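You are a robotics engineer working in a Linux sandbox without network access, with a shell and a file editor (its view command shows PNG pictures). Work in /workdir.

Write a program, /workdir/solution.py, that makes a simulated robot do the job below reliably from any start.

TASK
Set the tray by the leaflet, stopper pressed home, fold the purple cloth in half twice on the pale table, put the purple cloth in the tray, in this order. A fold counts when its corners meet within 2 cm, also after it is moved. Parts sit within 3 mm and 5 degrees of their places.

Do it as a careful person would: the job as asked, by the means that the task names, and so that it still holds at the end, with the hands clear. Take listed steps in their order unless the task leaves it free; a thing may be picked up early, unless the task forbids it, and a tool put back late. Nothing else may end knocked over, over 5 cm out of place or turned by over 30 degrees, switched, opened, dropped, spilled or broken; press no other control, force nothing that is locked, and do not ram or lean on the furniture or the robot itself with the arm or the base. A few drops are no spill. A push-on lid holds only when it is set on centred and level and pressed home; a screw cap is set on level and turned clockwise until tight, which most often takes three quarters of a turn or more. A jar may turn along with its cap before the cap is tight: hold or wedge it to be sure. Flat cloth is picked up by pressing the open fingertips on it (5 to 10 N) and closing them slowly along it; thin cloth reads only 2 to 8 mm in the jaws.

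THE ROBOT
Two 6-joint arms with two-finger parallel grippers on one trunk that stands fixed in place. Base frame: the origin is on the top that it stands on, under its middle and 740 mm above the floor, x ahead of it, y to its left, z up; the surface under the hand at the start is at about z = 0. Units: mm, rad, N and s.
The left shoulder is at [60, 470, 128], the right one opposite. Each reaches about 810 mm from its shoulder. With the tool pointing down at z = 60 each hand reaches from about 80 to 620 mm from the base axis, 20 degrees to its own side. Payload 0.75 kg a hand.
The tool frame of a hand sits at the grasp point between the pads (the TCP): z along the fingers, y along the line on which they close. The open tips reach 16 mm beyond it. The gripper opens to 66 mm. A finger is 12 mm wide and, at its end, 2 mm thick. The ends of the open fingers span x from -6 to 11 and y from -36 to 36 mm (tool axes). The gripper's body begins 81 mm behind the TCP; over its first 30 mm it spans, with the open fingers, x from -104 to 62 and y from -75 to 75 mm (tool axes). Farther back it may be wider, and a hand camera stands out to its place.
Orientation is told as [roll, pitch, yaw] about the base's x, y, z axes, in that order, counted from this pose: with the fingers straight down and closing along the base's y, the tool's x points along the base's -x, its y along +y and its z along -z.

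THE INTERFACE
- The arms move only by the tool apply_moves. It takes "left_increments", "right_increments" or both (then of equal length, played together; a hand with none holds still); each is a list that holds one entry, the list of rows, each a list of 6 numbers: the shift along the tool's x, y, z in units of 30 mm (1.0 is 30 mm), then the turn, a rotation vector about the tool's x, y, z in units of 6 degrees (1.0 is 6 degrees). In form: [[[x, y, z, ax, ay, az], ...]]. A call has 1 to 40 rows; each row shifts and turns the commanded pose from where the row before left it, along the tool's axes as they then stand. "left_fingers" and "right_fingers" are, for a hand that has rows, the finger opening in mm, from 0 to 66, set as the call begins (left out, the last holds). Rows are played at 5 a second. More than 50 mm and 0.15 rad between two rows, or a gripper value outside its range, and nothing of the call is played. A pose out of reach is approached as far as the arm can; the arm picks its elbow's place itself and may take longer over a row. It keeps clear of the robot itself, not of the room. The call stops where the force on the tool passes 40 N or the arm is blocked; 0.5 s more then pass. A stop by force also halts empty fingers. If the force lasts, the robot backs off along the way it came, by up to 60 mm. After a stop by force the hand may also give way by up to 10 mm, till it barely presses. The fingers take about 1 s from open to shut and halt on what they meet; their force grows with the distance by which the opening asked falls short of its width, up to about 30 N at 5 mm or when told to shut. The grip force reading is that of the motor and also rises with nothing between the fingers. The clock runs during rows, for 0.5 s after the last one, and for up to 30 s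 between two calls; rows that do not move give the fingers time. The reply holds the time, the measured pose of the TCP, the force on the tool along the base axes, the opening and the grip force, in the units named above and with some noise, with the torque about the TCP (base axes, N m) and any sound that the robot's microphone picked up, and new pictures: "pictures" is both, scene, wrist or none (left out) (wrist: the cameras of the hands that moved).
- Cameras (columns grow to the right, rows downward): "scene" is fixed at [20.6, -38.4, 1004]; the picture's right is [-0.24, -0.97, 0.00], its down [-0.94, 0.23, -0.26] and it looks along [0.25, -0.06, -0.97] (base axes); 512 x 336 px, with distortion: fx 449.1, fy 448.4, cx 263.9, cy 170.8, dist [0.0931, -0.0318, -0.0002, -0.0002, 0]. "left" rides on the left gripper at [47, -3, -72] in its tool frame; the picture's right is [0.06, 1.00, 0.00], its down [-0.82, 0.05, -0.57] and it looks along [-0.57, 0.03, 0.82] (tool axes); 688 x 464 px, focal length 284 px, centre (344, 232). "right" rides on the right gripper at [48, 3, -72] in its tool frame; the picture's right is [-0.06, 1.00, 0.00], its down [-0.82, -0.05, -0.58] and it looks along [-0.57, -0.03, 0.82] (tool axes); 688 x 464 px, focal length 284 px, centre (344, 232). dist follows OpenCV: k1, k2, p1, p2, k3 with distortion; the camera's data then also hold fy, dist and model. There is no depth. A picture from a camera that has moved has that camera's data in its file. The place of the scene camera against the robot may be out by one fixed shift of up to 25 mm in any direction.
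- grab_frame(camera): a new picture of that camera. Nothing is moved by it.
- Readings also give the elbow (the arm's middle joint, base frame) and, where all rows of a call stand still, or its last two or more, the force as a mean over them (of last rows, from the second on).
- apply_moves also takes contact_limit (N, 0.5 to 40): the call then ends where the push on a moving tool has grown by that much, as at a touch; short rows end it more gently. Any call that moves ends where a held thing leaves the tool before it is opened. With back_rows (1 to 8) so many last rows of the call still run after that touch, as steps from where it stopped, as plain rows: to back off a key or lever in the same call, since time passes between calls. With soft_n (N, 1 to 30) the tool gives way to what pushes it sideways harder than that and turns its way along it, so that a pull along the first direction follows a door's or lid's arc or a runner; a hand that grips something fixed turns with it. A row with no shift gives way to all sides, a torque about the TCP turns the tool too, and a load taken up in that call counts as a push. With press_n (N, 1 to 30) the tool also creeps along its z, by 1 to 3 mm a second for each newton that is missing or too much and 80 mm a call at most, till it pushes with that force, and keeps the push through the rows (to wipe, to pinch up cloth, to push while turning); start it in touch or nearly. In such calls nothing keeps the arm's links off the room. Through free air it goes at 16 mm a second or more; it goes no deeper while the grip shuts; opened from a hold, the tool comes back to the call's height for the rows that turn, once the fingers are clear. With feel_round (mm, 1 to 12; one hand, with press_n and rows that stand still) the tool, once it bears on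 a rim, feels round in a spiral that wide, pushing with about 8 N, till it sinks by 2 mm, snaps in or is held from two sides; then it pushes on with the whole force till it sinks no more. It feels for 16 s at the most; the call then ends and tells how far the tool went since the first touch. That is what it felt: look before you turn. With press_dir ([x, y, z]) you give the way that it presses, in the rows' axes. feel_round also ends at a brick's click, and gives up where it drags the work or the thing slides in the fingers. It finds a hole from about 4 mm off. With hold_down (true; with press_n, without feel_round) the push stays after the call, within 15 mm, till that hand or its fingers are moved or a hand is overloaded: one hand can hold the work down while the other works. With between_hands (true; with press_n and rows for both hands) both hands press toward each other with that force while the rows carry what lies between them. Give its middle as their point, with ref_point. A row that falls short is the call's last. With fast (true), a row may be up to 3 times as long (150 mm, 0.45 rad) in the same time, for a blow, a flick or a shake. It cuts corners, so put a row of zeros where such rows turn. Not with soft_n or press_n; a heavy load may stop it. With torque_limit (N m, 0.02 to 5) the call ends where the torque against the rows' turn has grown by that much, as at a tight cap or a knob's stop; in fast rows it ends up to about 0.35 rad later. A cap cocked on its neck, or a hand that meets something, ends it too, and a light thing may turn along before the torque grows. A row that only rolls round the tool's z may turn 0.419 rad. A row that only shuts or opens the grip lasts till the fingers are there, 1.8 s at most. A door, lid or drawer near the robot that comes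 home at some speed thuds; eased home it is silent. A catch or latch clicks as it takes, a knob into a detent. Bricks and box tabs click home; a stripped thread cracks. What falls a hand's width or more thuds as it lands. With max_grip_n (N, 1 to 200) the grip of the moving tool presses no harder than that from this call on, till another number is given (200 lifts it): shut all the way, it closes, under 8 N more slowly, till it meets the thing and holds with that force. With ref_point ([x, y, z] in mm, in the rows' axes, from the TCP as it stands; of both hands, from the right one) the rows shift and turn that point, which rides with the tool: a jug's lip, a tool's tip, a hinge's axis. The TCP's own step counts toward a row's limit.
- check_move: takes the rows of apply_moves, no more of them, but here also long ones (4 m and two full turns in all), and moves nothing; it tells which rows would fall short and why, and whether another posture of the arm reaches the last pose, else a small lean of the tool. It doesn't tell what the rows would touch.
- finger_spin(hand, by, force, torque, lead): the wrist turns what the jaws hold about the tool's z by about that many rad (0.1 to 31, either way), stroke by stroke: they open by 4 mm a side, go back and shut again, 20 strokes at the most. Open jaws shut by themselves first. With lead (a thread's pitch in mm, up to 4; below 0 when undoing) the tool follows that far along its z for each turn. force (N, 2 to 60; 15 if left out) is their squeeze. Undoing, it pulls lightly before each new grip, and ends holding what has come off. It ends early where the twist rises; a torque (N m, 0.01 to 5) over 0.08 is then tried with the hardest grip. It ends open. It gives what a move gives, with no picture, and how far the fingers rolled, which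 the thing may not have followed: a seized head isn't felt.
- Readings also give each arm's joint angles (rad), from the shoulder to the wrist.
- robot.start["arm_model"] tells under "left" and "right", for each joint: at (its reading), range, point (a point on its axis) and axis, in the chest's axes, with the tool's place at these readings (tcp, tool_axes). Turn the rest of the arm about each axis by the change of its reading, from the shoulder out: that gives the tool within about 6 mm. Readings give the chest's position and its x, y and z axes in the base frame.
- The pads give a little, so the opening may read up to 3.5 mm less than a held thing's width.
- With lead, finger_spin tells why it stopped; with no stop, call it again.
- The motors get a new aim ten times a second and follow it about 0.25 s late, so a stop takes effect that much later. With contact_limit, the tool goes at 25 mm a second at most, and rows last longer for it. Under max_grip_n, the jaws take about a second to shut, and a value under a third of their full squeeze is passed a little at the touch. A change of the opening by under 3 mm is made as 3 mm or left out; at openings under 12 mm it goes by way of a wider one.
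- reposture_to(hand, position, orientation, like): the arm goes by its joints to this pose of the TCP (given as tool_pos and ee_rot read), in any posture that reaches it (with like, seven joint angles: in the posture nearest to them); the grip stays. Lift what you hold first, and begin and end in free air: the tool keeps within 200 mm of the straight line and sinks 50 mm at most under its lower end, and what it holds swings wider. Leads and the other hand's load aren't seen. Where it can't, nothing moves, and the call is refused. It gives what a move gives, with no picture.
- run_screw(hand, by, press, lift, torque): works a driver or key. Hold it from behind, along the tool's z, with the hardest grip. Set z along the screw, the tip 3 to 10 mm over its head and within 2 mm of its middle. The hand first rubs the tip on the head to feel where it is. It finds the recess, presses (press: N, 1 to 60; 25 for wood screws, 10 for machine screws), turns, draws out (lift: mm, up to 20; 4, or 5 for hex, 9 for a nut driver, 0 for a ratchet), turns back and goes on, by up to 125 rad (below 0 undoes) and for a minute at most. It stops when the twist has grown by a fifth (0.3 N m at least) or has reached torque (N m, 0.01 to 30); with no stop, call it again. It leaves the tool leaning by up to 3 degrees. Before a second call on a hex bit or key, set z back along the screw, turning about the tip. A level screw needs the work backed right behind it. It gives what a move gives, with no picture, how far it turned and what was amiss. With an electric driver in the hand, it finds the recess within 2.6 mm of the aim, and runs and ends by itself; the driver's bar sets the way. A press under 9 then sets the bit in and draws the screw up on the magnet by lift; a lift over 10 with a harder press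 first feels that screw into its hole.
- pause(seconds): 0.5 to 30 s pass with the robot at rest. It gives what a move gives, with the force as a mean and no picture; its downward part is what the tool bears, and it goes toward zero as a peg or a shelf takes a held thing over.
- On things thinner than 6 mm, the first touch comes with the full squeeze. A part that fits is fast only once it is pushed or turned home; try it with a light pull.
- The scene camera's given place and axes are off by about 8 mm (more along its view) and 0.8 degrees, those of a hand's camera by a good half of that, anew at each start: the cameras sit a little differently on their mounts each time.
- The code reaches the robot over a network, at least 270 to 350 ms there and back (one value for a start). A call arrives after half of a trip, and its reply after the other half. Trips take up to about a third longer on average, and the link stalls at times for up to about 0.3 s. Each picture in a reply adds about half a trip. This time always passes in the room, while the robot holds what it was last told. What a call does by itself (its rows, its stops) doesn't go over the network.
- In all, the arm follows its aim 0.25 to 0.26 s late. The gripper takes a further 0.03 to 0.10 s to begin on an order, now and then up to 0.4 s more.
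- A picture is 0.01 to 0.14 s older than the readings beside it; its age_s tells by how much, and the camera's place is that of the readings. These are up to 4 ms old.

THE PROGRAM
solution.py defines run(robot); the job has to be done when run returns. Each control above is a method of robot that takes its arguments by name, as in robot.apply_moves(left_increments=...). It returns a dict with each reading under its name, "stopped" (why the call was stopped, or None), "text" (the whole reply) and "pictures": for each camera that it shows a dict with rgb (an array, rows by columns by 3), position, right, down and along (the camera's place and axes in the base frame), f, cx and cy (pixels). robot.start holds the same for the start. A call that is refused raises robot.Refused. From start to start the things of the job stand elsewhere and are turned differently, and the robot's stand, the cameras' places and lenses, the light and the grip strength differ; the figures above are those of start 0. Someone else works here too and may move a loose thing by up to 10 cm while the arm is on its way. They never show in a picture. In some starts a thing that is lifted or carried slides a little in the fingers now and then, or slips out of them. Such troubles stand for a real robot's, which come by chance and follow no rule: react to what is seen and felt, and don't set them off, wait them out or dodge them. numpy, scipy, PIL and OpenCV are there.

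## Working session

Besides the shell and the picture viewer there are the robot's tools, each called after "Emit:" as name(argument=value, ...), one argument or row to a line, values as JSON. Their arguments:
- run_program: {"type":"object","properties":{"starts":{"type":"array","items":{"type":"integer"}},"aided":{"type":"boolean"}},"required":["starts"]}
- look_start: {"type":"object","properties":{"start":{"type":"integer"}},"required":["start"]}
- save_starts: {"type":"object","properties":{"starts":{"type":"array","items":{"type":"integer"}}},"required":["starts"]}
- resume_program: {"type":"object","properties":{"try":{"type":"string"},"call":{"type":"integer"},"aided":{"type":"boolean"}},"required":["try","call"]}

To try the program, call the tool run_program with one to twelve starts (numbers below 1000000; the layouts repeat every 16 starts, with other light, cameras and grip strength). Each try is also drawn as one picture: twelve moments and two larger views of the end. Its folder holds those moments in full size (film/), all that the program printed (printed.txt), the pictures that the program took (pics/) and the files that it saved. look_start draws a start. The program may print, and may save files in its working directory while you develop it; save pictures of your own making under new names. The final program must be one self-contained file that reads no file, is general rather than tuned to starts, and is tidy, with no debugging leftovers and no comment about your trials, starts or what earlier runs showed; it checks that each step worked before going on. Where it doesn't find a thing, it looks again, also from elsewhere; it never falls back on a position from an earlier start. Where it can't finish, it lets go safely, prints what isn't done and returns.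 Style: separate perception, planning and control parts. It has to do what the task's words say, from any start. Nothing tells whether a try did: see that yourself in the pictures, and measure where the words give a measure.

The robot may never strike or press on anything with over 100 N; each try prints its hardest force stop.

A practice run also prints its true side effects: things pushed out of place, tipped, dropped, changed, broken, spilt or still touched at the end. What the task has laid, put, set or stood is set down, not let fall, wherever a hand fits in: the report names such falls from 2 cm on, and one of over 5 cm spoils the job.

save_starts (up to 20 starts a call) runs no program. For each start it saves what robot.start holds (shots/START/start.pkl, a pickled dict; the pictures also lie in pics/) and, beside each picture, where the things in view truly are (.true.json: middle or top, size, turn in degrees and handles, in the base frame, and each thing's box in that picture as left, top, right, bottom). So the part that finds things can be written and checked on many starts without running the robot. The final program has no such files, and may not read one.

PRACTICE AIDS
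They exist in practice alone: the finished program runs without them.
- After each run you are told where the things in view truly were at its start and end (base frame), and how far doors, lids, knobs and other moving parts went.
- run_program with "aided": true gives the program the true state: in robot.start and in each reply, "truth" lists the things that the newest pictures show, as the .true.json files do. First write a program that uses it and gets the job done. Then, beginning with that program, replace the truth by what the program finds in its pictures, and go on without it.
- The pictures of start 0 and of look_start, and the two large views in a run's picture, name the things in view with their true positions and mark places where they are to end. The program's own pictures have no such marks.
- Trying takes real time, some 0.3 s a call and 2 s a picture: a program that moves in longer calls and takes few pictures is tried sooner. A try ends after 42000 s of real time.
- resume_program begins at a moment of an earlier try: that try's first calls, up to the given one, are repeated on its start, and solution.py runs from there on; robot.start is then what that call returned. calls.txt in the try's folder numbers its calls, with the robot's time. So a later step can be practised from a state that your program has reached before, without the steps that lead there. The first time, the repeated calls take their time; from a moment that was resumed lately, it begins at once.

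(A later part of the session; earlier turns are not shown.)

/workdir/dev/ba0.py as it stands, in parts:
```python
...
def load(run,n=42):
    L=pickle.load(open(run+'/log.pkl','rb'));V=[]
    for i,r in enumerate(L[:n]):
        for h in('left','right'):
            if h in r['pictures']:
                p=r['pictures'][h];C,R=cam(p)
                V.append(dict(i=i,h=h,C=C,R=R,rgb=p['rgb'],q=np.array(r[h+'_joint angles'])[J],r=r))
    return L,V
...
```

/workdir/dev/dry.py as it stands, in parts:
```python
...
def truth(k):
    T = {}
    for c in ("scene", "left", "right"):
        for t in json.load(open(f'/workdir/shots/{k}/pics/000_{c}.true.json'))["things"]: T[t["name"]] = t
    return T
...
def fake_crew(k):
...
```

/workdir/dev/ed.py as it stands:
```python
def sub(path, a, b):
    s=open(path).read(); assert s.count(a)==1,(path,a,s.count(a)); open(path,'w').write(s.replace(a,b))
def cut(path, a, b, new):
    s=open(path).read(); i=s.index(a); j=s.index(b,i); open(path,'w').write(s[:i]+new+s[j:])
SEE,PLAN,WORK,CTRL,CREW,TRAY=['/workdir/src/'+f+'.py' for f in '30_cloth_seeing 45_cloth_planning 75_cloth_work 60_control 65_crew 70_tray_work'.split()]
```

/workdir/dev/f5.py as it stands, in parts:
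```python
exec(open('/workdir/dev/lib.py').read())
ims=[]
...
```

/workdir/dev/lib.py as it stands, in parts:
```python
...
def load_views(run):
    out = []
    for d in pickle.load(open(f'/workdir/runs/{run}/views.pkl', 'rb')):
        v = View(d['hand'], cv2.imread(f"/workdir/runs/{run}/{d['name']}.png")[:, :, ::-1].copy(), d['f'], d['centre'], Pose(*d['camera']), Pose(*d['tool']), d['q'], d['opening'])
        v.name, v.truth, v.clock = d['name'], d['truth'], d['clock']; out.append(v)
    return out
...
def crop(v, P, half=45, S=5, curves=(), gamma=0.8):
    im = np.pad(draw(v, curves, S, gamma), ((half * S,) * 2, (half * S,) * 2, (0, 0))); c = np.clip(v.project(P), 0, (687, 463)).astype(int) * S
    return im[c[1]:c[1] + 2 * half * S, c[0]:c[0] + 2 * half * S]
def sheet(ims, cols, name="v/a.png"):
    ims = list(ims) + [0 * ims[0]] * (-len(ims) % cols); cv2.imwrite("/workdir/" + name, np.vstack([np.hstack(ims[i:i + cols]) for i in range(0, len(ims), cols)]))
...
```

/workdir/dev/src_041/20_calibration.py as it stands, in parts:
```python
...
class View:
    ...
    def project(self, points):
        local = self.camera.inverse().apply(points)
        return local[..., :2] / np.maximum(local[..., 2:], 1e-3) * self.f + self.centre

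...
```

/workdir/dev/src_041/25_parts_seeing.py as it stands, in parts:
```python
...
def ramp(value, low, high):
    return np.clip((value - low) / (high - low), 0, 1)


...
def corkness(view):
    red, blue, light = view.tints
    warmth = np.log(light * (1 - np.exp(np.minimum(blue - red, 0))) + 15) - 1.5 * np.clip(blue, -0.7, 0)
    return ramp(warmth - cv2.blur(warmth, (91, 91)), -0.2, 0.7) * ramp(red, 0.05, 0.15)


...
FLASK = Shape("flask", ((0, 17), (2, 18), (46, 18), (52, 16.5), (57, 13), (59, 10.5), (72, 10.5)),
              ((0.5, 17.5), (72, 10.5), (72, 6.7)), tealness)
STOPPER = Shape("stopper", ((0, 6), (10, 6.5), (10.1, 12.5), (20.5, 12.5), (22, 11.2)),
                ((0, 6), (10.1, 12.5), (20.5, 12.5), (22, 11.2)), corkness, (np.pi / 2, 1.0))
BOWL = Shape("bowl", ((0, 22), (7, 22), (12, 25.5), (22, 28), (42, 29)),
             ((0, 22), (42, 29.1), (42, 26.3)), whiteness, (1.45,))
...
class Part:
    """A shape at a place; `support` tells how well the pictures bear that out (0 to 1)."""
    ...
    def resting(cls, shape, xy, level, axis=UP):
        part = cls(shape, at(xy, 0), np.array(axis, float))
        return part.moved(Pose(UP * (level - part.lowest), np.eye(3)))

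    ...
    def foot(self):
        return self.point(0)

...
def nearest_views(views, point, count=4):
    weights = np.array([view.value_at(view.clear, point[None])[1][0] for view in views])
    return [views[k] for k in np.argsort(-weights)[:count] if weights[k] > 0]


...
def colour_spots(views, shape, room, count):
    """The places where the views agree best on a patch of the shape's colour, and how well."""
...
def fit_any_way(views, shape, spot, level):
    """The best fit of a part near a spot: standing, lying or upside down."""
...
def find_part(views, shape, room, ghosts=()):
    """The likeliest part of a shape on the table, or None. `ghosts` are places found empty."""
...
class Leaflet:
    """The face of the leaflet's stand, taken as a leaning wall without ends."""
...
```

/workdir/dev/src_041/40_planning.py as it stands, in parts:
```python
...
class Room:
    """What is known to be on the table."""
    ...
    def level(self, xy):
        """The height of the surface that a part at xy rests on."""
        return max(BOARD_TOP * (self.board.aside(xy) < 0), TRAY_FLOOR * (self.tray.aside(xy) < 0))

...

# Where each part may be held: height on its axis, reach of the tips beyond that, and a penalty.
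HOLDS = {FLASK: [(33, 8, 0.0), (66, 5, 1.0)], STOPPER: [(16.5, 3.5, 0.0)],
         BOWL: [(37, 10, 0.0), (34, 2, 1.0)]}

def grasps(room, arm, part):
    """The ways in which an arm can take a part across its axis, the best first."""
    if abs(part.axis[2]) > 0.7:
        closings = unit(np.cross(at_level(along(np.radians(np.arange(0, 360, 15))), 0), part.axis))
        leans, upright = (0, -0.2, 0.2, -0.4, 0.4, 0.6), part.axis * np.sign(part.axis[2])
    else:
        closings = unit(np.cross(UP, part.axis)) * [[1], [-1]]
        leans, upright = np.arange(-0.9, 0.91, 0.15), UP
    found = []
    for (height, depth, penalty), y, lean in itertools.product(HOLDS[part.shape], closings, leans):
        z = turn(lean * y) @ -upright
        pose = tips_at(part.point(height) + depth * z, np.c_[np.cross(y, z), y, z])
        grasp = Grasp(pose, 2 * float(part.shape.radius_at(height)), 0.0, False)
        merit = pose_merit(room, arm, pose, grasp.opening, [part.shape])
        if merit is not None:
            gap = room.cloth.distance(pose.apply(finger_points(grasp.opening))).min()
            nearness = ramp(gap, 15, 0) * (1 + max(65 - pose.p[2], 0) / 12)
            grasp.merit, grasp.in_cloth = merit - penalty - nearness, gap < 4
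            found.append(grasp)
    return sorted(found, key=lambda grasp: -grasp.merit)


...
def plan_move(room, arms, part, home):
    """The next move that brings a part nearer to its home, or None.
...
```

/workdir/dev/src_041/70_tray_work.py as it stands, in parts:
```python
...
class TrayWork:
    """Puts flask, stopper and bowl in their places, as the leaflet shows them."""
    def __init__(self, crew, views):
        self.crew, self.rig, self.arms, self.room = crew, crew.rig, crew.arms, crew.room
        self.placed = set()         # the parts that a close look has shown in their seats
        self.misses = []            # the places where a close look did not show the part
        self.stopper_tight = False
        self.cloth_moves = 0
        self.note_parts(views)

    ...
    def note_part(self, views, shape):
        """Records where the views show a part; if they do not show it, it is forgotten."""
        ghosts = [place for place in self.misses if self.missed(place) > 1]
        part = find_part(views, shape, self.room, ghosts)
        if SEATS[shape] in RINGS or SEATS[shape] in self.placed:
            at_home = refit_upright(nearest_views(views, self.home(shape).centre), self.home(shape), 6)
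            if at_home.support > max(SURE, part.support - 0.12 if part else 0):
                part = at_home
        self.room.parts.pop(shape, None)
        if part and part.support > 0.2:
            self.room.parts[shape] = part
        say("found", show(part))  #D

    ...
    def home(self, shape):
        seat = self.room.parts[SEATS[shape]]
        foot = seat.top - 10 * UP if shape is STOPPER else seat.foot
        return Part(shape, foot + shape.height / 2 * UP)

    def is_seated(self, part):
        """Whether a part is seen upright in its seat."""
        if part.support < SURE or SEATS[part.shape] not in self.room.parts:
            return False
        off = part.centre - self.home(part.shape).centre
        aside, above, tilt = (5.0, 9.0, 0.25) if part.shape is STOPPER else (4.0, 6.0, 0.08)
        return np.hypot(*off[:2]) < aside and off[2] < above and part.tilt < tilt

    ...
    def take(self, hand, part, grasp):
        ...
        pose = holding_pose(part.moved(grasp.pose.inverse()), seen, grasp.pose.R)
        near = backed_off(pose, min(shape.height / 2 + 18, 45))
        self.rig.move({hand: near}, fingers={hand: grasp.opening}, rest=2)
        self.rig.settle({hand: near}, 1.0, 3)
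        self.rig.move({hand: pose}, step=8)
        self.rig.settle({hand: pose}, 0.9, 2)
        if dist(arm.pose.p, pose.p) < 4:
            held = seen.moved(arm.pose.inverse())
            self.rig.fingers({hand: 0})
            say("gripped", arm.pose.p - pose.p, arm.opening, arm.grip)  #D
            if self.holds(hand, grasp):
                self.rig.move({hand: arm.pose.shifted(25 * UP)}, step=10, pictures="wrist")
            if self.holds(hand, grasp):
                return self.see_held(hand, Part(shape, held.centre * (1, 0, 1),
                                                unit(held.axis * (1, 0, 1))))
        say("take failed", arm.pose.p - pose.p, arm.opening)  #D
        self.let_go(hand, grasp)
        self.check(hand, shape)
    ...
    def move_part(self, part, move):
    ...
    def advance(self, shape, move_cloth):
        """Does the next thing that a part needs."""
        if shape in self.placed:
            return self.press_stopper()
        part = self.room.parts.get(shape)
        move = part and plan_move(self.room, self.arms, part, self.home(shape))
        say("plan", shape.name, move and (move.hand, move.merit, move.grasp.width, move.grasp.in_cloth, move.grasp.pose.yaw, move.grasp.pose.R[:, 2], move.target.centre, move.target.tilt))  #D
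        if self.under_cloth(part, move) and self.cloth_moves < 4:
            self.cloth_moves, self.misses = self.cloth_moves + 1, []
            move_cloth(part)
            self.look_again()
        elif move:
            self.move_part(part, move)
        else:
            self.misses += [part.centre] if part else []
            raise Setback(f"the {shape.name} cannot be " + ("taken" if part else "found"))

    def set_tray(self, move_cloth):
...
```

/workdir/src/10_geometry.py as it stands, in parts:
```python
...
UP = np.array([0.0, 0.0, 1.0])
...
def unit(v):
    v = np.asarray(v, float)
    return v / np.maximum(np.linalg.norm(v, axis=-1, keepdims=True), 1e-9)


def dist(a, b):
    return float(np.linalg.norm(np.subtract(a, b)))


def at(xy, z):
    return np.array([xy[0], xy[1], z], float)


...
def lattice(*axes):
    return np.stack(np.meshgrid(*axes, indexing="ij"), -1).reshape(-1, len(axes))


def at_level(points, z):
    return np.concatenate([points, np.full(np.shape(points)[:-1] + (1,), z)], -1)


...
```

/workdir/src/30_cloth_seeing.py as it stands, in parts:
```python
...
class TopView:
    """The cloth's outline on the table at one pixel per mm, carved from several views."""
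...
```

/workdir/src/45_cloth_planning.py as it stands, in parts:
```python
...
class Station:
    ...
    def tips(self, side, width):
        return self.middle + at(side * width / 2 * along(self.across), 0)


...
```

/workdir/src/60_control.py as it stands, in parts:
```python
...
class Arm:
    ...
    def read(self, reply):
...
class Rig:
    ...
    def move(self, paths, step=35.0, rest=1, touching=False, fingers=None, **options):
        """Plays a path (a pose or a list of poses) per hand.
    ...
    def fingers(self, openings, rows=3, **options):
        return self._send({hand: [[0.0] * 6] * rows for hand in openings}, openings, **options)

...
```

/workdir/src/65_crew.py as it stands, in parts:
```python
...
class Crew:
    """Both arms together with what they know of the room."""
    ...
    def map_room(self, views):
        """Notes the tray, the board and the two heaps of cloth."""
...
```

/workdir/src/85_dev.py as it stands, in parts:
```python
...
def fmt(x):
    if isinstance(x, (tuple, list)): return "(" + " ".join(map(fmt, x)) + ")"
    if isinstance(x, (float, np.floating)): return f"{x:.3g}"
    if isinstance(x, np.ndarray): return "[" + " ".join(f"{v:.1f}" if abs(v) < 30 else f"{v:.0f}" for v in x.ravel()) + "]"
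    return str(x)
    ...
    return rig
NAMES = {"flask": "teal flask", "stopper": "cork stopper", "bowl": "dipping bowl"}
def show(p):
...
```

```bash
cd /workdir; cat src/25_parts_seeing.py
```

```text
# =============================================================================
# Perception: the round parts, the tray, the board and the leaflet
# =============================================================================

TABLE_AREA = (30.0, 540.0, -600.0, 440.0)       # x from, x to, y from, y to
BOARD_TOP = TRAY_FLOOR = 8.0


def ramp(value, low, high):
    return np.clip((value - low) / (high - low), 0, 1)


def tealness(view):
    return ramp(view.tints[0], -0.05, -0.25) * ramp(view.tints[2], 20, 40)


def whiteness(view):
    red, blue, light = view.tints
    tint = np.hypot(red - 0.02, blue + 0.02)
    return ramp(tint, 0.22, 0.08) * ramp(light, 50, 110)


def corkness(view):
    red, blue, light = view.tints
    warmth = np.log(light * (1 - np.exp(np.minimum(blue - red, 0))) + 15) - 1.5 * np.clip(blue, -0.7, 0)
    return ramp(warmth - cv2.blur(warmth, (91, 91)), -0.2, 0.7) * ramp(red, 0.05, 0.15)


def brassness(view):
    return ramp(view.tints[1], -0.35, -0.7)


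@dataclass(frozen=True, eq=False)
class Shape:
    """A body of revolution: its outline and its sharp edges as (height, radius)."""
    name: str
    profile: tuple
    circles: tuple
    likeness: object
    side_tilts: tuple = (np.pi / 2,)    # tilts of the axis when it lies on its side

    @property
    def height(self):
        return self.profile[-1][0]

    @property
    def radius(self):
        return max(r for _, r in self.profile)

    def radius_at(self, heights):
        return np.interp(heights, *np.transpose(self.profile), left=-1, right=-1)

    def edge_points(self, eye):
        """The points and tangents of all edges that show from `eye`, in the shape's own axes."""
        angles = np.linspace(0, 2 * np.pi, 32, endpoint=False)
        points = [at_level(r * along(angles), h) for h, r in self.circles]
        tangents = [at_level(along(angles + np.pi / 2), 0)] * len(self.circles)
        h = np.arange(1.5, self.height, 3.0)
        r, slope = self.radius_at(h), self.radius_at(h + 0.5) - self.radius_at(h - 0.5)
        cosine = (r + slope * (eye[2] - h)) / max(np.hypot(*eye[:2]), 1e-3)
        shows = np.abs(cosine) < 0.98
        for side in (-1, 1):
            outward = along(heading(eye) + side * np.arccos(cosine[shows]))
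            points.append(np.c_[outward * r[shows, None], h[shows]])
            tangents.append(at_level(outward * slope[shows, None], 1))
        points, tangents = np.concatenate(points), unit(np.concatenate(tangents))
        sight = points + np.array([2, 5, 9, 14, 20, 28, 40])[:, None, None] * unit(eye - points)
        hidden = np.hypot(sight[..., 0], sight[..., 1]) < self.radius_at(sight[..., 2]) - 0.4
        return points[~hidden.any(0)], tangents[~hidden.any(0)]


FLASK = Shape("flask", ((0, 17), (2, 18), (46, 18), (52, 16.5), (57, 13), (59, 10.5), (72, 10.5)),
              ((0.5, 17.5), (72, 10.5), (72, 6.7)), tealness)
STOPPER = Shape("stopper", ((0, 6), (10, 6.5), (10.1, 12.5), (20.5, 12.5), (22, 11.2)),
                ((0, 6), (10.1, 12.5), (20.5, 12.5), (22, 11.2)), corkness, (np.pi / 2, 1.0))
BOWL = Shape("bowl", ((0, 22), (7, 22), (12, 25.5), (22, 28), (42, 29)),
             ((0, 22), (42, 29.1), (42, 26.3)), whiteness, (1.45,))
SMALL_RING = Shape("small ring", ((0, 22.4), (10, 22.4)), ((10, 22.4), (10, 19.0)), brassness)
LARGE_RING = Shape("large ring", ((0, 26.3), (7, 26.3)), ((7, 26.3), (7, 23.0)), brassness)
RINGS = {SMALL_RING: (102, 55), LARGE_RING: (102, -42)}      # places in the tray's own axes
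SEATS = {FLASK: SMALL_RING, STOPPER: FLASK, BOWL: LARGE_RING}


@dataclass
class Part:
    """A shape at a place; `support` tells how well the pictures bear that out (0 to 1)."""
    shape: Shape
    centre: np.ndarray
    axis: np.ndarray = field(default_factory=UP.copy)
    support: float = 0.0

    @classmethod
    def resting(cls, shape, xy, level, axis=UP):
        part = cls(shape, at(xy, 0), np.array(axis, float))
        return part.moved(Pose(UP * (level - part.lowest), np.eye(3)))

    def point(self, height):
        return self.centre + (height - self.shape.height / 2) * self.axis

    @property
    def foot(self):
        return self.point(0)

    @property
    def top(self):
        return self.point(self.shape.height)

    @property
    def lowest(self):
        return self.surface()[:, 2].min()

    @property
    def tilt(self):
        return angle_between(self.axis, UP)

    @property
    def frame(self):
        return Pose(self.foot, swing(UP, self.axis))

    def moved(self, pose):
        return Part(self.shape, pose.apply(self.centre), pose.R @ self.axis, self.support)

    def surface(self):
        angles = np.linspace(0, 2 * np.pi, 12, endpoint=False)
        return self.frame.apply(np.concatenate([at_level(r * along(angles), h)
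                                                for h, r in self.shape.profile]))

    def distance(self, points):
        """Roughly how far points are from the part's surface."""
        local = self.frame.inverse().apply(points)
        height = np.clip(local[..., 2], 0, self.shape.height)
        aside = np.hypot(local[..., 0], local[..., 1]) - self.shape.radius_at(height)
        beyond = np.abs(local[..., 2] - height)
        return np.where(aside > 0, np.hypot(aside, beyond), np.where(beyond > 0, beyond, aside))


def nearest_views(views, point, count=4):
    weights = np.array([view.value_at(view.clear, point[None])[1][0] for view in views])
    return [views[k] for k in np.argsort(-weights)[:count] if weights[k] > 0]


def edge_rater(views, part, blur=0.0):
    """A function that rates small moves (shift and turn) of a part by the edges in the views."""
    frame, sightings = part.frame, []
    for view in views:
        points, tangents = part.shape.edge_points(frame.inverse().apply(view.camera.p))
        points, tangents = frame.apply(points), tangents @ frame.R.T
        weights = view.value_at(view.clear, points)[1]
        tx, ty = unit(view.project(points + tangents) - view.project(points)).T
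        edges = cv2.GaussianBlur(view.edges, (0, 0), blur) if blur else view.edges
        sightings.append((view, edges, points, np.c_[ty * ty, -2 * tx * ty, tx * tx], weights))
    total = sum(sighting[-1].sum() for sighting in sightings) + 5

    def rate(moves):
        score = np.zeros(len(moves))
        for view, edges, points, across, weights in sightings:
            moved = points + moves[:, None, :3] + np.cross(moves[:, None, 3:], points - part.centre)
            strength = np.sqrt(np.maximum((sample(edges, view.project(moved)) * across).sum(-1), 0))
            score += strength / (strength + 0.08) @ weights
        return score / total

    return rate


def fit_part(views, part, freedom, reach=2.0):
    """Fits a part to the views' edges. It may move along the rows of `freedom` (shift, turn)."""
    for blur, step in ((1.5, reach / 2), (0.0, 0.4)):
        rate = edge_rater(views, part, blur)
        amounts, support = climb(lambda rows: rate(rows @ freedom), np.zeros(len(freedom)),
                                 [step] * len(freedom), 3)
        move = amounts @ freedom
        part = Part(part.shape, part.centre + move[:3], turn(move[3:]) @ part.axis, support)
    return part


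def free_moves(part):
    """All five ways in which a round part can move, each scaled to about 1 mm."""
    return np.vstack([np.eye(6)[:3], np.c_[np.zeros((2, 3)), part.frame.R[:, :2].T / 28]])


LEVEL_MOVES = np.eye(6)[:2]


def best_shift(views, part, reach):
    """The part, shifted sideways to where the edges fit it best."""
    steps = np.arange(-reach, reach + 0.1, 2.0)
    moves = np.pad(lattice(steps, steps), ((0, 0), (0, 4)))
    scores = edge_rater(views, part, 1.0 if reach > 8 else 0.0)(moves)
    return Part(part.shape, part.centre + moves[np.argmax(scores), :3], part.axis, scores.max())


def refit_upright(views, part, reach=8):
    """A part that stands in a known seat, fitted anew: it can only have shifted sideways."""
    fits = [fit_part(views, best_shift(views, Part(part.shape, part.centre + rise * UP), reach),
                     LEVEL_MOVES) for rise in (-3, -1.5, 0, 1.5, 3)]
    part = max(fits, key=lambda fit: fit.support)
    if part.shape not in RINGS:
        part.support *= ramp(colour_match(views, part), 0.0, 0.4)
    return part


def refit(views, part, reach=8):
    """A part that is known to be near a place, fitted anew. One that stands is set plumb."""
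    guesses = [part] + [replace(part, axis=-part.axis)] * (part.tilt > 1)
    part = max((fit_part(views, best_shift(views, guess, reach), free_moves(guess), 3.0)
                for guess in guesses), key=lambda fit: fit.support)
    plumb = fit_part(views, Part(part.shape, part.centre), np.eye(6)[:3], 1.5)
    if part.tilt < 0.05 or part.tilt < 0.16 and plumb.support > part.support - 0.05:
        part = plumb
    part.support *= ramp(colour_match(views, part), 0.0, 0.4)
    return part


def held_part(view, guess):
    """A part in the fingers, in tool axes, from that hand's picture."""
    x, y, z = view.tool.R.T
    part = guess.moved(view.tool)
    freedom = np.array([[*x, 0, 0, 0], [*z, 0, 0, 0], [*y / 2, 0, 0, 0], [0, 0, 0, *y / 28]])
    part = fit_part([view], part, freedom, 4.0)
    return part.moved(view.tool.inverse())


def colour_spots(views, shape, room, count):
    """The places where the views agree best on a patch of the shape's colour, and how well."""
    xs, ys = np.arange(*TABLE_AREA[:2], 5.0), np.arange(*TABLE_AREA[2:], 5.0)
    images = [shape.likeness(view) for view in views]
    best = np.zeros((len(xs), len(ys)))
    around = (shape.radius / 5 + shape.height / 11) * along(np.linspace(0, 2 * np.pi, 12, endpoint=False))
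    for z in (0.6 * shape.radius, shape.height - 4, shape.height + 6):
        points = at_level(lattice(xs, ys), z)
        votes = vote(views, images, points).reshape(best.shape)
        filled = ndimage.grey_closing(votes, 3)
        filled, votes = (cv2.GaussianBlur(image, (0, 0), shape.radius / 15) for image in (filled, votes))
        surround = np.max([ndimage.shift(votes, step, order=1, mode="nearest") for step in around], 0)
        best = np.maximum(best, (filled - surround) * room.may_hold(points).reshape(best.shape))
    peaks = np.argwhere((best == ndimage.maximum_filter(best, 7)) & (best > 0.02))
    return [(np.array([xs[i], ys[j]]), best[i, j] / best.max())
            for i, j in sorted(peaks, key=lambda p: -best[tuple(p)])[:count]]


def colour_match(views, part):
    heights = np.linspace(0.5, 0.85, 12) * part.shape.height
    inside = np.c_[0.6 * part.shape.radius_at(heights)[:, None] * along(2.4 * np.arange(12)), heights]
    return float(vote(views, [part.shape.likeness(view) for view in views], part.frame.apply(inside)).mean())


def fit_any_way(views, shape, spot, level):
    """The best fit of a part near a spot: standing, lying or upside down."""
    def merit(part):
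        return part.support * (1.05 if part.tilt < 0.4 else 1)

    axes = [UP, -UP] + [at(np.sin(tilt) * along(angle), np.cos(tilt)) for tilt in shape.side_tilts
                        for angle in np.linspace(0, 2 * np.pi, 20, endpoint=False)]
    guesses = [best_shift(views, Part.resting(shape, spot, level + rise, axis), 10 + shape.height / 6)
               for axis, rise in [(UP, 4), (UP, 9 - 1.5 * level)] + [(axis, 1) for axis in axes]]
    fits = [fit_part(views, guess, free_moves(guess), 3.0)
            for guess in [max(guesses[:3], key=merit)] + sorted(guesses[3:], key=merit)[-4:]]
    for part in fits:
        part.support *= ramp(colour_match(views, part), 0.0, 0.4) * ramp(part.lowest, -12, -3)
    return max(fits, key=merit)


def find_part(views, shape, room, ghosts=()):
    """The likeliest part of a shape on the table, or None. `ghosts` are places found empty."""
    best, best_merit = None, 0.0
    for spot, strength in colour_spots(views, shape, room, 6):
        weight = 0.7 + 0.3 * strength
        if best_merit > 0.72 * weight:
            break
        part = fit_any_way(nearest_views(views, at(spot, shape.radius)), shape, spot, room.level(spot))
        if part.support * weight > best_merit and all(dist(part.centre, ghost) > 25 for ghost in ghosts):
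            best, best_merit = part, part.support * weight
    return best


@dataclass
class Slab:
    """A flat rectangular thing on the table."""
    size: tuple
    centre: np.ndarray
    yaw: float
    support: float = 0.0

    def point(self, u, v):
        return self.centre + u * along(self.yaw) + v * along(self.yaw + np.pi / 2)

    def local(self, points):
        return (points[..., :2] - self.centre) @ along(self.yaw + np.array([0, np.pi / 2])).T

    def aside(self, points):
        """The distance of points from the slab, seen from above; negative within it."""
        beyond = np.abs(self.local(points)) - np.array(self.size[:2]) / 2
        return np.linalg.norm(np.maximum(beyond, 0), axis=-1) + np.minimum(beyond.max(-1), 0)

    def distance(self, points):
        aside, above = self.aside(points), points[..., 2] - self.size[2]
        return np.where((aside > 0) & (above > 0), np.hypot(aside, above), np.maximum(aside, above))


def find_slab(views, size, centre, reach, yaws):
    """A rectangle of dark wood on the pale table, near `centre`."""
    half = np.array(size[:2]) / 2
    normals = np.repeat([(1, 0), (-1, 0), (0, 1), (0, -1)], 8, axis=0)
    border = (normals + normals[:, ::-1] * np.tile(np.linspace(-0.9, 0.9, 8), 4)[:, None]) * half
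    xs, ys = (np.arange(c - reach - 200, c + reach + 200, 2.0) for c in centre)
    darkness = [2 * view.tints[0] - np.log(view.tints[2]) for view in views]
    grid = at_level(lattice(xs, ys), 0.8 * size[2])
    steps = []
    for view, image in zip(views, darkness):
        value, weight = view.value_at(image, grid)
        steps.append(np.dstack([value, weight]).reshape(len(xs), len(ys), 2))

    def score(rows, gap):
        cos, sin = np.cos(rows[:, 2, None]), np.sin(rows[:, 2, None])
        total, weights = 0.0, 3.0
        pairs = [np.stack([rows[:, 1, None] + sin * u + cos * v - ys[0],
                           rows[:, 0, None] + cos * u - sin * v - xs[0]], -1) / 2
                 for u, v in ((border - gap * normals).T, (border + gap * normals).T)]
        for image in steps:
            inside, outside = sample(image, pairs[0]), sample(image, pairs[1])
            weight = np.minimum(inside[..., 1], outside[..., 1])
            total += (np.tanh((inside[..., 0] - outside[..., 0]) / 0.4) * weight).sum(1)
            weights += weight.sum(1)
        return total / weights

    shifts = np.arange(-reach, reach + 1, 10.0)
    rows = lattice(centre[0] + shifts, centre[1] + shifts, yaws)
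    best = rows[np.argmax(score(rows, 12))]
    for gap in (7, 3):
        best, support = climb(lambda rows: score(rows, gap), best, [gap / 2, gap / 2, gap / 300], 3)
    return Slab(size, best[:2], best[2], support)


def find_tray(views):
    """The tray, with its first axis toward the end that holds the rings, and the rings."""
    tray = find_slab(views, (300, 210, 22), (320, -365), 130, np.radians(np.arange(-135, -44, 5)))
    rings = {shape: Part.resting(shape, tray.point(*place), TRAY_FLOOR) for shape, place in RINGS.items()}
    seen = [refit_upright(nearest_views(views, ring.centre), ring, 10) for ring in rings.values()]
    shifts = [ring.centre - rings[ring.shape].centre for ring in seen if ring.support > 0.55]
    shift = np.mean(shifts, axis=0)[:2] if shifts else np.zeros(2)
    tray.centre = tray.centre + shift
    return tray, {shape: Part(shape, ring.centre + at(shift, 0)) for shape, ring in rings.items()}


def find_board(views):
    return find_slab(views, (120, 220, 8), (300, 240), 110, np.radians(np.arange(-180, 0, 6)))


@dataclass
class Leaflet:
    """The face of the leaflet's stand, taken as a leaning wall without ends."""
    foot: float
    slant: float
    SLOPE = 0.555

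    @classmethod
    def through(cls, points):
        points = points[(points[:, 2] > 15) & (points[:, 2] < 270) & (np.abs(points[:, 1]) < 330)]
        rows = lattice(np.arange(420.0, 600.0, 2.0), np.arange(-0.25, 0.25, 0.01))
        gaps = (points[:, 0] - cls.SLOPE * points[:, 2]) - rows[:, :1] - rows[:, 1:] * points[:, 1]
        votes = np.exp(-(gaps / 4) ** 2).sum(1)
        return cls(*rows[np.argmax(votes)]) if votes.max() > 12 else None

    def distance(self, points):
        face = self.foot + self.slant * np.clip(points[..., 1], -300, 250) + self.SLOPE * points[..., 2]
        return (face - points[..., 0]) / np.hypot(1, self.SLOPE)
```

```bash
cd /workdir && cat > dev/g1.py <<'EOF'
exec(open('/workdir/dev/lib.py').read())
import json
vs=load_views('048_start45'); sv=[v for v in vs if 'survey' in v.name and 180<v.clock<214]; print(len(sv))
room=Room(Leaflet(520,0)); crew=Crew.__new__(Crew); crew.room=room; crew.map_room(sv)
t=np.array(sv[-1].truth['cork stopper']['centre']); print(t)
for spot,s in colour_spots(sv,STOPPER,room,14):
    p=fit_any_way(nearest_views(sv,at(spot,12)),STOPPER,spot,room.level(spot)); print(spot,round(s,2),round(p.support,2),round(np.degrees(p.tilt)),round(p.lowest-room.level(spot)),end=' | ')
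nv=nearest_views(sv,t); p=fit_any_way(nv,STOPPER,t[:2],0); print('\ntrue',p.centre,p.support,p.tilt)
sheet([crop(v,t,50,3) for v in nv]+[crop(replace(v,rgb=np.dstack([corkness(v)*255]*3).astype(np.uint8)),t,50,3) for v in nv],4)
L=[[x for x in json.load(open(f))  if x['name']=='leaflet'] for f in glob.glob('shots/*/pics/*scene*.true.json')[:0]]
EOF
python3 dev/g1.py; python3 - <<'EOF'
import json,glob
for f in sorted(glob.glob('/workdir/shots/*/**/*scene*.true.json',recursive=True)):
    d=json.load(open(f)); d=d if isinstance(d,list) else list(d.values())[-1]
    T={x['name']:x for x in d}; l=T.get('leaflet'); t=T.get('pale table'); r=T['compress tray']
    print(l and l['centre'][:2], r['centre'][:2], end=' | ')
print(t)
EOF
```

```text
18
[134. -12.  11.]
[365. 350.] 1.0 0.54 16 -3 | [ 50. 355.] 0.77 0.28 75 -2 | [ 310. -510.] 0.72 0.59 121 -11 | [405. 380.] 0.72 0.49 69 5 | [  55. -415.] 0.71 0.18 93 2 | [ 30. 360.] 0.71 0.16 117 -1 | [140. 375.] 0.7 0.32 48 2 | [315. 105.] 0.67 0.04 62 -11 | [ 375. -485.] 0.65 0.15 14 -13 | [145. -10.] 0.63 0.56 176 -3 | [ 95. 350.] 0.6 0.31 81 -2 | [ 75. 220.] 0.54 0.0 24 -4 | [ 435. -300.] 0.52 0.46 55 -3 | [365.  70.] 0.5 0.53 98 9 | 
true [136.2 -12.1   9.2] 0.559830036108365 3.0581175265001006
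[593.0, -53.0] [320.0, -365.0] | [615.0, -41.0] [357.0, -372.0] | [625.0, -62.0] [357.0, -367.0] | [611.0, -11.0] [328.0, -339.0] | [624.0, -122.0] [351.0, -408.0] | [620.0, -60.0] [342.0, -385.0] | [558.0, -69.0] [312.0, -353.0] | [634.0, -87.0] [310.0, -362.0] | [615.0, -70.0] [313.0, -361.0] | [616.0, -51.0] [347.0, -368.0] | [573.0, -126.0] [292.0, -400.0] | [620.0, -110.0] [355.0, -409.0] | [578.0, -62.0] [289.0, -339.0] | [574.0, -13.0] [285.0, -337.0] | [614.0, -38.0] [332.0, -377.0] | [617.0, -13.0] [312.0, -330.0] | {'name': 'pale table', 'top': [335.0, -10.0, 0.0], 'size': [1250.0, 810.0], 'yaw': -90.0}
```

View /workdir/v/a.png

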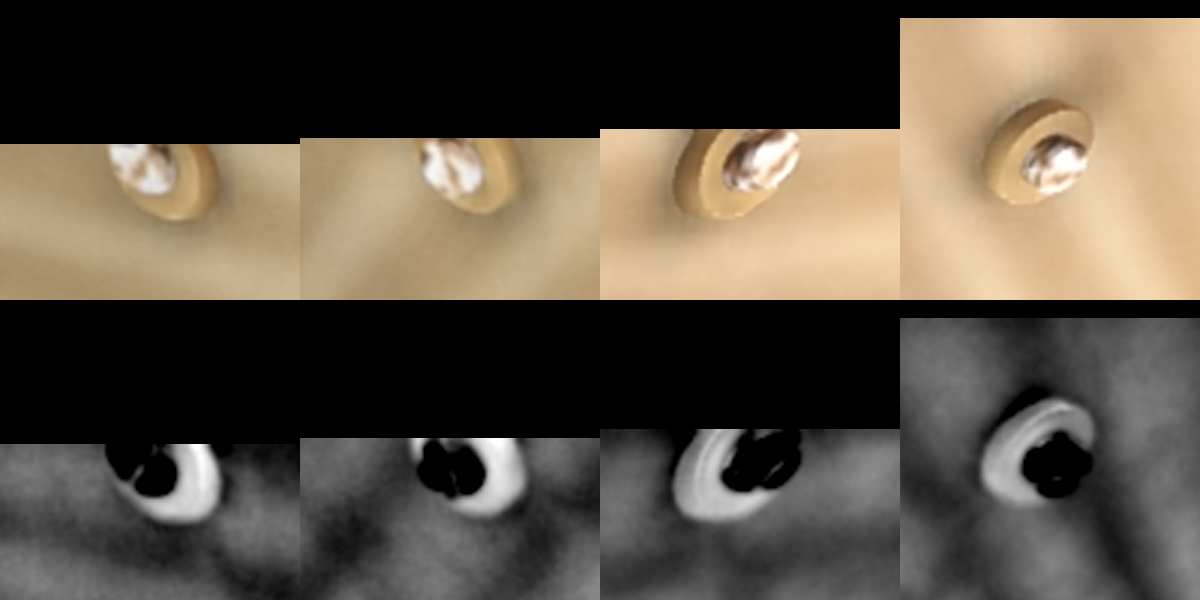

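```bash
cd /workdir && python3 - <<'EOF'
exec(open('dev/ed.py').read())
PS='/workdir/src/25_parts_seeing.py'; PL='/workdir/src/40_planning.py'
sub(PS,"TABLE_AREA = (30.0, 540.0,","TABLE_AREA = (30.0, 600.0,")
sub(PS,'''def colour_spots(views, shape, room, count):
    """The places where the views agree best on a patch of the shape's colour, and how well."""''','''def colour_spots(views, shape, room):
    """The places where the views agree on a patch of the shape's colour, and how well."""''')
sub(PS,'''    return [(np.array([xs[i], ys[j]]), best[i, j] / best.max())
            for i, j in sorted(peaks, key=lambda p: -best[tuple(p)])[:count]]''','''    return [(np.array([xs[i], ys[j]]), best[i, j] / best.max()) for i, j in peaks]''')
cut(PS,"def find_part","@dataclass\nclass Slab",'''def find_part(views, shape, room, ghosts=(), last=None):
    """The likeliest part of a shape on the table, or None.

    `ghosts` are places found empty, and `last` is where a hand has last had the part.
    """
    spots = [(spot, 0.7 + 0.3 * strength + (0 if last is None else 0.4 * ramp(dist(spot, last), 250, 80)))
             for spot, strength in colour_spots(views, shape, room)
             if all(dist(spot, ghost[:2]) > 20 for ghost in ghosts)]
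    best, best_merit = None, 0.0
    for spot, weight in sorted(spots, key=lambda spot: -spot[1])[:8]:
        if best_merit > 0.72 * weight:
            break
        part = fit_any_way(nearest_views(views, at(spot, shape.radius)), shape, spot, room.level(spot))
        if part.support * weight > best_merit and all(dist(part.centre, ghost) > 25 for ghost in ghosts):
            best, best_merit = part, part.support * weight
    return best


''')
sub(PS,'''taken as a leaning wall without ends."""''','''taken as a leaning wall that is well wider than it."""''')
cut(PS,"        face = self.foot + self.slant","np.hypot(1, self.SLOPE)\n",'''        y = np.clip(points[..., 1], -345, 215)
        face = self.foot + self.slant * y + self.SLOPE * points[..., 2]
        before, beside = (face - points[..., 0]) / @@''')
sub(PS,"@@np.hypot(1, self.SLOPE)\n","np.hypot(1, self.SLOPE), np.abs(points[..., 1] - y)\n        return np.where(beside > 0, np.hypot(np.maximum(before, 0), beside), before)\n")
sub(PL,"        leans, upright = (0, -0.2, 0.2, -0.4, 0.4, 0.6), part.axis * np.sign(part.axis[2])","""        leans = (0, -0.2, 0.2, -0.4, 0.4, 0.6) if part.axis[2] > 0 else (-0.85, -0.78, 0.78, 0.85)
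        upright = part.axis * np.sign(part.axis[2])""")
sub(PL,"""    found = []
    for (height, depth, penalty), y, lean in itertools.product(HOLDS[part.shape], closings, leans):""","""    found = []
    for (height, depth, penalty), y, lean in itertools.product(holds_on(part), closings, leans):""")
cut(PL,"# Where each part may be held","def grasps",'''def holds_on(part):
    """Where a part may be held: height on its axis, reach of the tips beyond that, and a penalty.

    A stopper that stands free on its plug tips over unless the pads cover all of its cap.
    """
    if part.shape is STOPPER:
        return [(16.5, 8.5 if part.tilt < 0.3 and part.foot[2] < 5 else 3.5, 0.0)]
    return {FLASK: [(33, 8, 0.0), (66, 5, 1.0)], BOWL: [(37, 10, 0.0), (34, 2, 1.0)]}[part.shape]


''')
sub(TRAY,"(4.0, 6.0, 0.08)","(8.0, 6.0, 0.08)")
sub(TRAY,"find_part(views, shape, self.room, ghosts)","find_part(views, shape, self.room, ghosts, self.handled.get(shape))")
sub(TRAY,"        self.stopper_tight = False\n        self.cloth","        self.handled = {}           # where a hand has last had each part\n        self.stopper_tight = False\n        self.cloth")
sub(TRAY,"""            self.move_part(part, move)
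""","""            try:
                self.move_part(part, move)
            finally:
                self.handled[shape] = self.arms[move.hand].tips[:2]
""")
sub(TRAY,"""            self.rig.fingers({hand: 0})
""","""            self.rig.fingers({hand: min(grasp.width + 4, grasp.opening)}, rows=1)
            self.rig.fingers({hand: 0})
""")
EOF
cat dev/dry.py | head -50 | cut -c1-220
```

```text
exec(open('/workdir/dev/lib.py').read())
import json, traceback
os.chdir('/tmp')
def keep(v, tag=""): return v
quiet = len(sys.argv) > 2
_say = say; DEV['echo'] = 1
def say(*a):
    if not quiet or a[0] == "plan" and a[1] in sys.argv[2]: _say(*a)
def truth(k):
    T = {}
    for c in ("scene", "left", "right"):
        for t in json.load(open(f'/workdir/shots/{k}/pics/000_{c}.true.json'))["things"]: T[t["name"]] = t
    return T
def fake_heap(t, h):
    H = Heap.__new__(Heap); c = np.array(t["corners"])[:, :2]; g = lattice(np.arange(0, 700, 8.), np.arange(-400, 700, 8.))
    d = np.array([cv2.pointPolygonTest(c.astype(np.float32), tuple(map(float, p)), True) for p in g]); H.base = g[d > 0]
    H.tree = cKDTree(np.concatenate([at_level(g[(d > 0) & (10 + 1.3 * d > z)], z) for z in np.arange(3., h, 8)])); return H
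def fake_crew(k):
    T = truth(k); crew = Crew(Mock(k)); L = T["leaflet"]; sl = -np.tan(np.radians(L["yaw"] + 90))
    room = crew.room = Room(Leaflet(L["centre"][0] - 96 - sl * L["centre"][1], sl))
    t = T["compress tray"]; room.tray = Slab((300, 210, 22), np.array(t["centre"][:2]), np.radians(t["yaw"]))
    if "small board" in T: t = T["small board"]; room.board = Slab((120, 220, 8), np.array(t["centre"][:2]), np.radians(t["yaw"]))
    room.cloth = fake_heap(T["purple cloth"], 80)
    if "yellow t-shirt" in T: room.shirt = fake_heap(T["yellow t-shirt"], 125)
    for s, pl in RINGS.items(): room.parts[s] = Part.resting(s, room.tray.point(*pl), 8); room.parts[s].support = .7
    for s in SEATS:
        t = T.get(NAMES[s.name]); 
        if t: a = np.radians(t["tilt"]); room.parts[s] = Part(s, np.array(t["centre"]), at(np.sin(a) * along(np.radians(t["yaw"])), np.cos(a)), .7)
    return crew, T
if __name__ == "__main__":
    def refit(views, part, reach=8): return replace(part, support=.7)
    refit_upright = refit
    def held_part(view, guess): return replace(guess, support=.7)
    TrayWork.note_parts = TrayWork.note_part = TrayWork.look_again = lambda *a, **k: None
    _take = TrayWork.take
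    def take(s, hand, part, grasp):
        m = s.rig.robot; m.width = grasp.width - 1.5; return _take(s, hand, part, grasp)
    TrayWork.take = take
    _pd = Crew.press_down; Crew.press_down = lambda s, h, p, lag, d=0: _pd(s, h, p.shifted(2.3 * UP), lag, 0) * 0
    _am = Mock.apply_moves
    def am(s, **kw):
        for h in HANDS:
            if kw.get(h + "_fingers") == 0: kw[h + "_fingers"] = getattr(s, "width", 2)
        return _am(s, **kw)
    Mock.apply_moves = am
    for k in eval(sys.argv[1]):
        crew, T = fake_crew(k); print("== layout", k); t0 = time.time()
        try:
            for p in SURVEY + SECOND_SURVEY + SURVEY[:1]:
                crew.look_round([p])
```

```bash
cd /workdir && cat > dev/g2.py <<'EOF'
import sys; __name__="x"
exec(open('/workdir/dev/dry.py').read())
for k,shape,xy,axis in ((13,STOPPER,(134,-12),-UP),(3,STOPPER,(180,60),-UP),(3,STOPPER,(330,-300),-UP),(7,FLASK,(470,-390),(0,1,0)),(7,FLASK,(470,-390),(.7,.7,0)),(7,FLASK,(470,-390),(-.7,.7,0)),(3,BOWL,(170,-100),-UP)):
    crew,T=fake_crew(k); w=TrayWork.__new__(TrayWork); w.room=crew.room
    if shape is STOPPER: crew.room.parts[FLASK]=w.home(FLASK)
    p=Part.resting(shape,xy,crew.room.level(np.array(xy,float)),unit(axis)); out=[]
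    for n in range(4):
        crew.room.parts[shape]=p; t=time.time(); m=plan_move(crew.room,crew.arms,p,w.home(shape))
        out.append(m and (m.hand,round(m.merit,1),round(m.target.tilt,1),round(time.time()-t)))
        if not m or dist(m.target.centre,w.home(shape).centre)<1: break
        p=m.target
    print(k,shape.name,fmt(out))
vs=load_views('048_start45'); sv=[v for v in vs if 'survey' in v.name and 180<v.clock<214]
room=Room(Leaflet(520,0)); crew=Crew.__new__(Crew); crew.room=room; crew.map_room(sv); print(find_part(sv,STOPPER,room,(),np.array([150,40.])).centre)
EOF
python3 dev/g2.py; python3 dev/dry.py "range(16)" none 2>&1 | grep -v "==" | cut -c1-60 | tr '\n' '|'
```

```text
13 stopper (None)
3 stopper (None)
3 stopper (None)
7 flask ((right -1 1.6 13) (right -2.9 0 3) (right -0.5 0 2))
7 flask ((right -1.7 1.6 12) (right -2.9 0 3) (right -0.5 0 2))
7 flask ((right -4 0 1) (right -0.5 0 2))
3 bowl ((right -4.7 1.6 14) (left -2.4 0 3) (right -0.4 0 1))
[136.2 -12.1   9.1]
  ok rows 986 t 9|  ok rows 875 t 8|  ok rows 956 t 9|  ok rows 998 t 9|  ok rows 991 t 8|  ok rows 1026 t 8|  ok rows 1001 t 9|  move cloth|  ok rows 1078 t 10|  ok rows 974 t 9|  ok rows 1099 t 10|  ok rows 1088 t 10|  ok rows 993 t 8|  ok rows 965 t 9|  ok rows 904 t 8|  ok rows 899 t 6|  ok rows 1249 t 24|
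```

```bash
cd /workdir && python3 - <<'EOF'
exec(open('dev/ed.py').read())
PL='/workdir/src/40_planning.py'
sub(PL,"""    if part.shape is STOPPER:
        return""","""    if part.shape is STOPPER and part.tilt > 2.4:
        return [(14, 3.5, 0.0)]
    if part.shape is STOPPER:
        return""")
EOF
sed -i 's/,(7,FLASK.*-UP)):/):/; /^vs=/,$d' dev/g2.py; python3 dev/g2.py; cat dev/sumr.py dev/tb.py dev/f5.py | cut -c1-250
```

```text
13 stopper ((right -4.2 1.6 6) (left -3.5 0 1) (right -0.6 0 4))
3 stopper ((right -4.2 1.6 7) (left -3.5 0 2) (right -0.6 0 5))
3 stopper (None)
import sys,glob,re
# usage: sumr.py run [pattern] [full]  -> compact log of cloth steps
run=sys.argv[1]; pat=sys.argv[2] if len(sys.argv)>2 else r'TRAY SET|SPREAD|SETBACK|sheet|scooped|END|stop\]'
for d in sorted(glob.glob(f'/workdir/runs/{run}*'),key=lambda d:int(d.split('start')[-1])):
    print('==',d.split('/')[-1],open(d+'/printed.txt').read().strip()[:200].replace('Not done: folding the cloth and putting it in the tray','ND'))
    for l in open(d+'/log.txt'):
        if re.search(pat,l): print(' ',(l if len(sys.argv)>3 else re.sub(r' cloth \(.*','',l)).strip()[:190])
import sys,glob,cv2,numpy as np,re
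# usage: tb.py run starts cols scale regex : T pictures cropped round the cloth
run,starts,cols,sc,pat=sys.argv[1],sys.argv[2].split(','),int(sys.argv[3]),float(sys.argv[4]),sys.argv[5]; H=int(sys.argv[6]) if len(sys.argv)>6 else 170
ims=[]
for s in starts:
    for f in sorted(glob.glob(f'runs/{run}_start{s}/d*.png'),key=lambda f:int(f.split('/')[-1][1:].split('_')[0])):
        if not re.search(pat,f.split('/')[-1]): continue
        im=cv2.imread(f); m=np.argwhere((im[20:,30:]==(0,255,255)).all(-1))+(20,30); c=((m.max(0)+m.min(0))//2) if len(m) else (260,375)
        im=np.pad(im,((H,H),(H,H),(0,0)))[c[0]:c[0]+2*H,c[1]:c[1]+2*H]
        im=cv2.resize(im,None,fx=sc,fy=sc,interpolation=cv2.INTER_AREA); cv2.putText(im,f"{s} {f.split('/')[-1][1:-4]}",(2,im.shape[0]-4),0,.4,(0,255,0),1); ims.append(im)
ims+=[0*ims[0]]*(-len(ims)%cols)
cv2.imwrite('v/a.png',np.vstack([np.hstack(ims[i:i+cols]) for i in range(0,len(ims),cols)]))
exec(open('/workdir/dev/lib.py').read())
ims=[]
for run,k,t0,t1 in eval(sys.argv[1]):
    vs=[v for v in load_views(run) if t0<=v.clock<=t1 and 'survey' not in v.name]
    c=lambda v:np.array(v.truth['purple cloth']['own_corners'][k],float)
    def vis(v):
        p=v.project(c(v)).astype(int); return 20<p[0]<668 and 20<p[1]<444 and v.clear[p[1],p[0]]
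    vs=sorted(sorted([v for v in vs if vis(v)],key=lambda v:dist(v.camera.p,c(v)))[:int(sys.argv[2])],key=lambda v:v.clock)
    for v in vs:
        im=crop(v,c(v),65,2,[np.array([c(v)])]).copy(); cv2.putText(im,f"{run[-2:]} c{k} t{v.clock:.0f}",(2,12),0,.45,(0,255,0),1); ims.append(im)
sheet(ims,6)
```

```bash
cd /workdir
grep -H "sheet 1" runs/04[28]*/log.txt | sed 's/runs.//; s/.log.txt//' | awk '{print $1,$2,$(NF-3),$(NF-2)}' | tr '\n' '|'; cat > dev/f7.py <<'EOF'
exec(open('/workdir/dev/lib.py').read())
ims=[]
for run,t in eval(sys.argv[1]):
    vs=[v for v in load_views(run) if '_over' in v.name and v.clock<=t+1][-4:]
    top=TopView(vs); c=top.spots.mean(0); g=at_level(lattice(np.arange(-95,95.),np.arange(-165,165.))[:,::-1]+c,2).reshape(190,330,3)
    for v in (vs[0],vs[3])[:int(sys.argv[2])]:
        im=cv2.remap(v.rgb[:,:,::-1],v.project(g).astype(np.float32),None,1)
        for p in v.truth['purple cloth']['own_corners']: cv2.circle(im,(int(p[0]-c[0]+165),int(p[1]-c[1]+95)),2,(0,255,0),-1)
        ims.append(im)
sheet(ims,4)
EOF
```

```text
042_start34:260 t=648 13 40|042_start35:233 t=570 2 2|042_start37:238 t=616 2 5|042_start40:246 t=607 4 6|042_start43:264 t=643 2 7|042_start44:210 t=511 3 8|042_start47:325 t=818 18 19|048_start41:463 t=1172 20 31|048_start41:542 t=1420 6 136|048_start46:259 t=695 38 156|048_start46:279 t=757 36 144|048_start48:232 t=579 2 4|048_start53:254 t=678 1 2|048_start53:411 t=1136 4 8|
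```

```bash
cd /workdir && python3 dev/f7.py "[('042_start34',648),('042_start47',818),('048_start41',1172),('048_start46',695),('042_start35',570),('048_start53',678)]" 2
```

```text
(no output)
```

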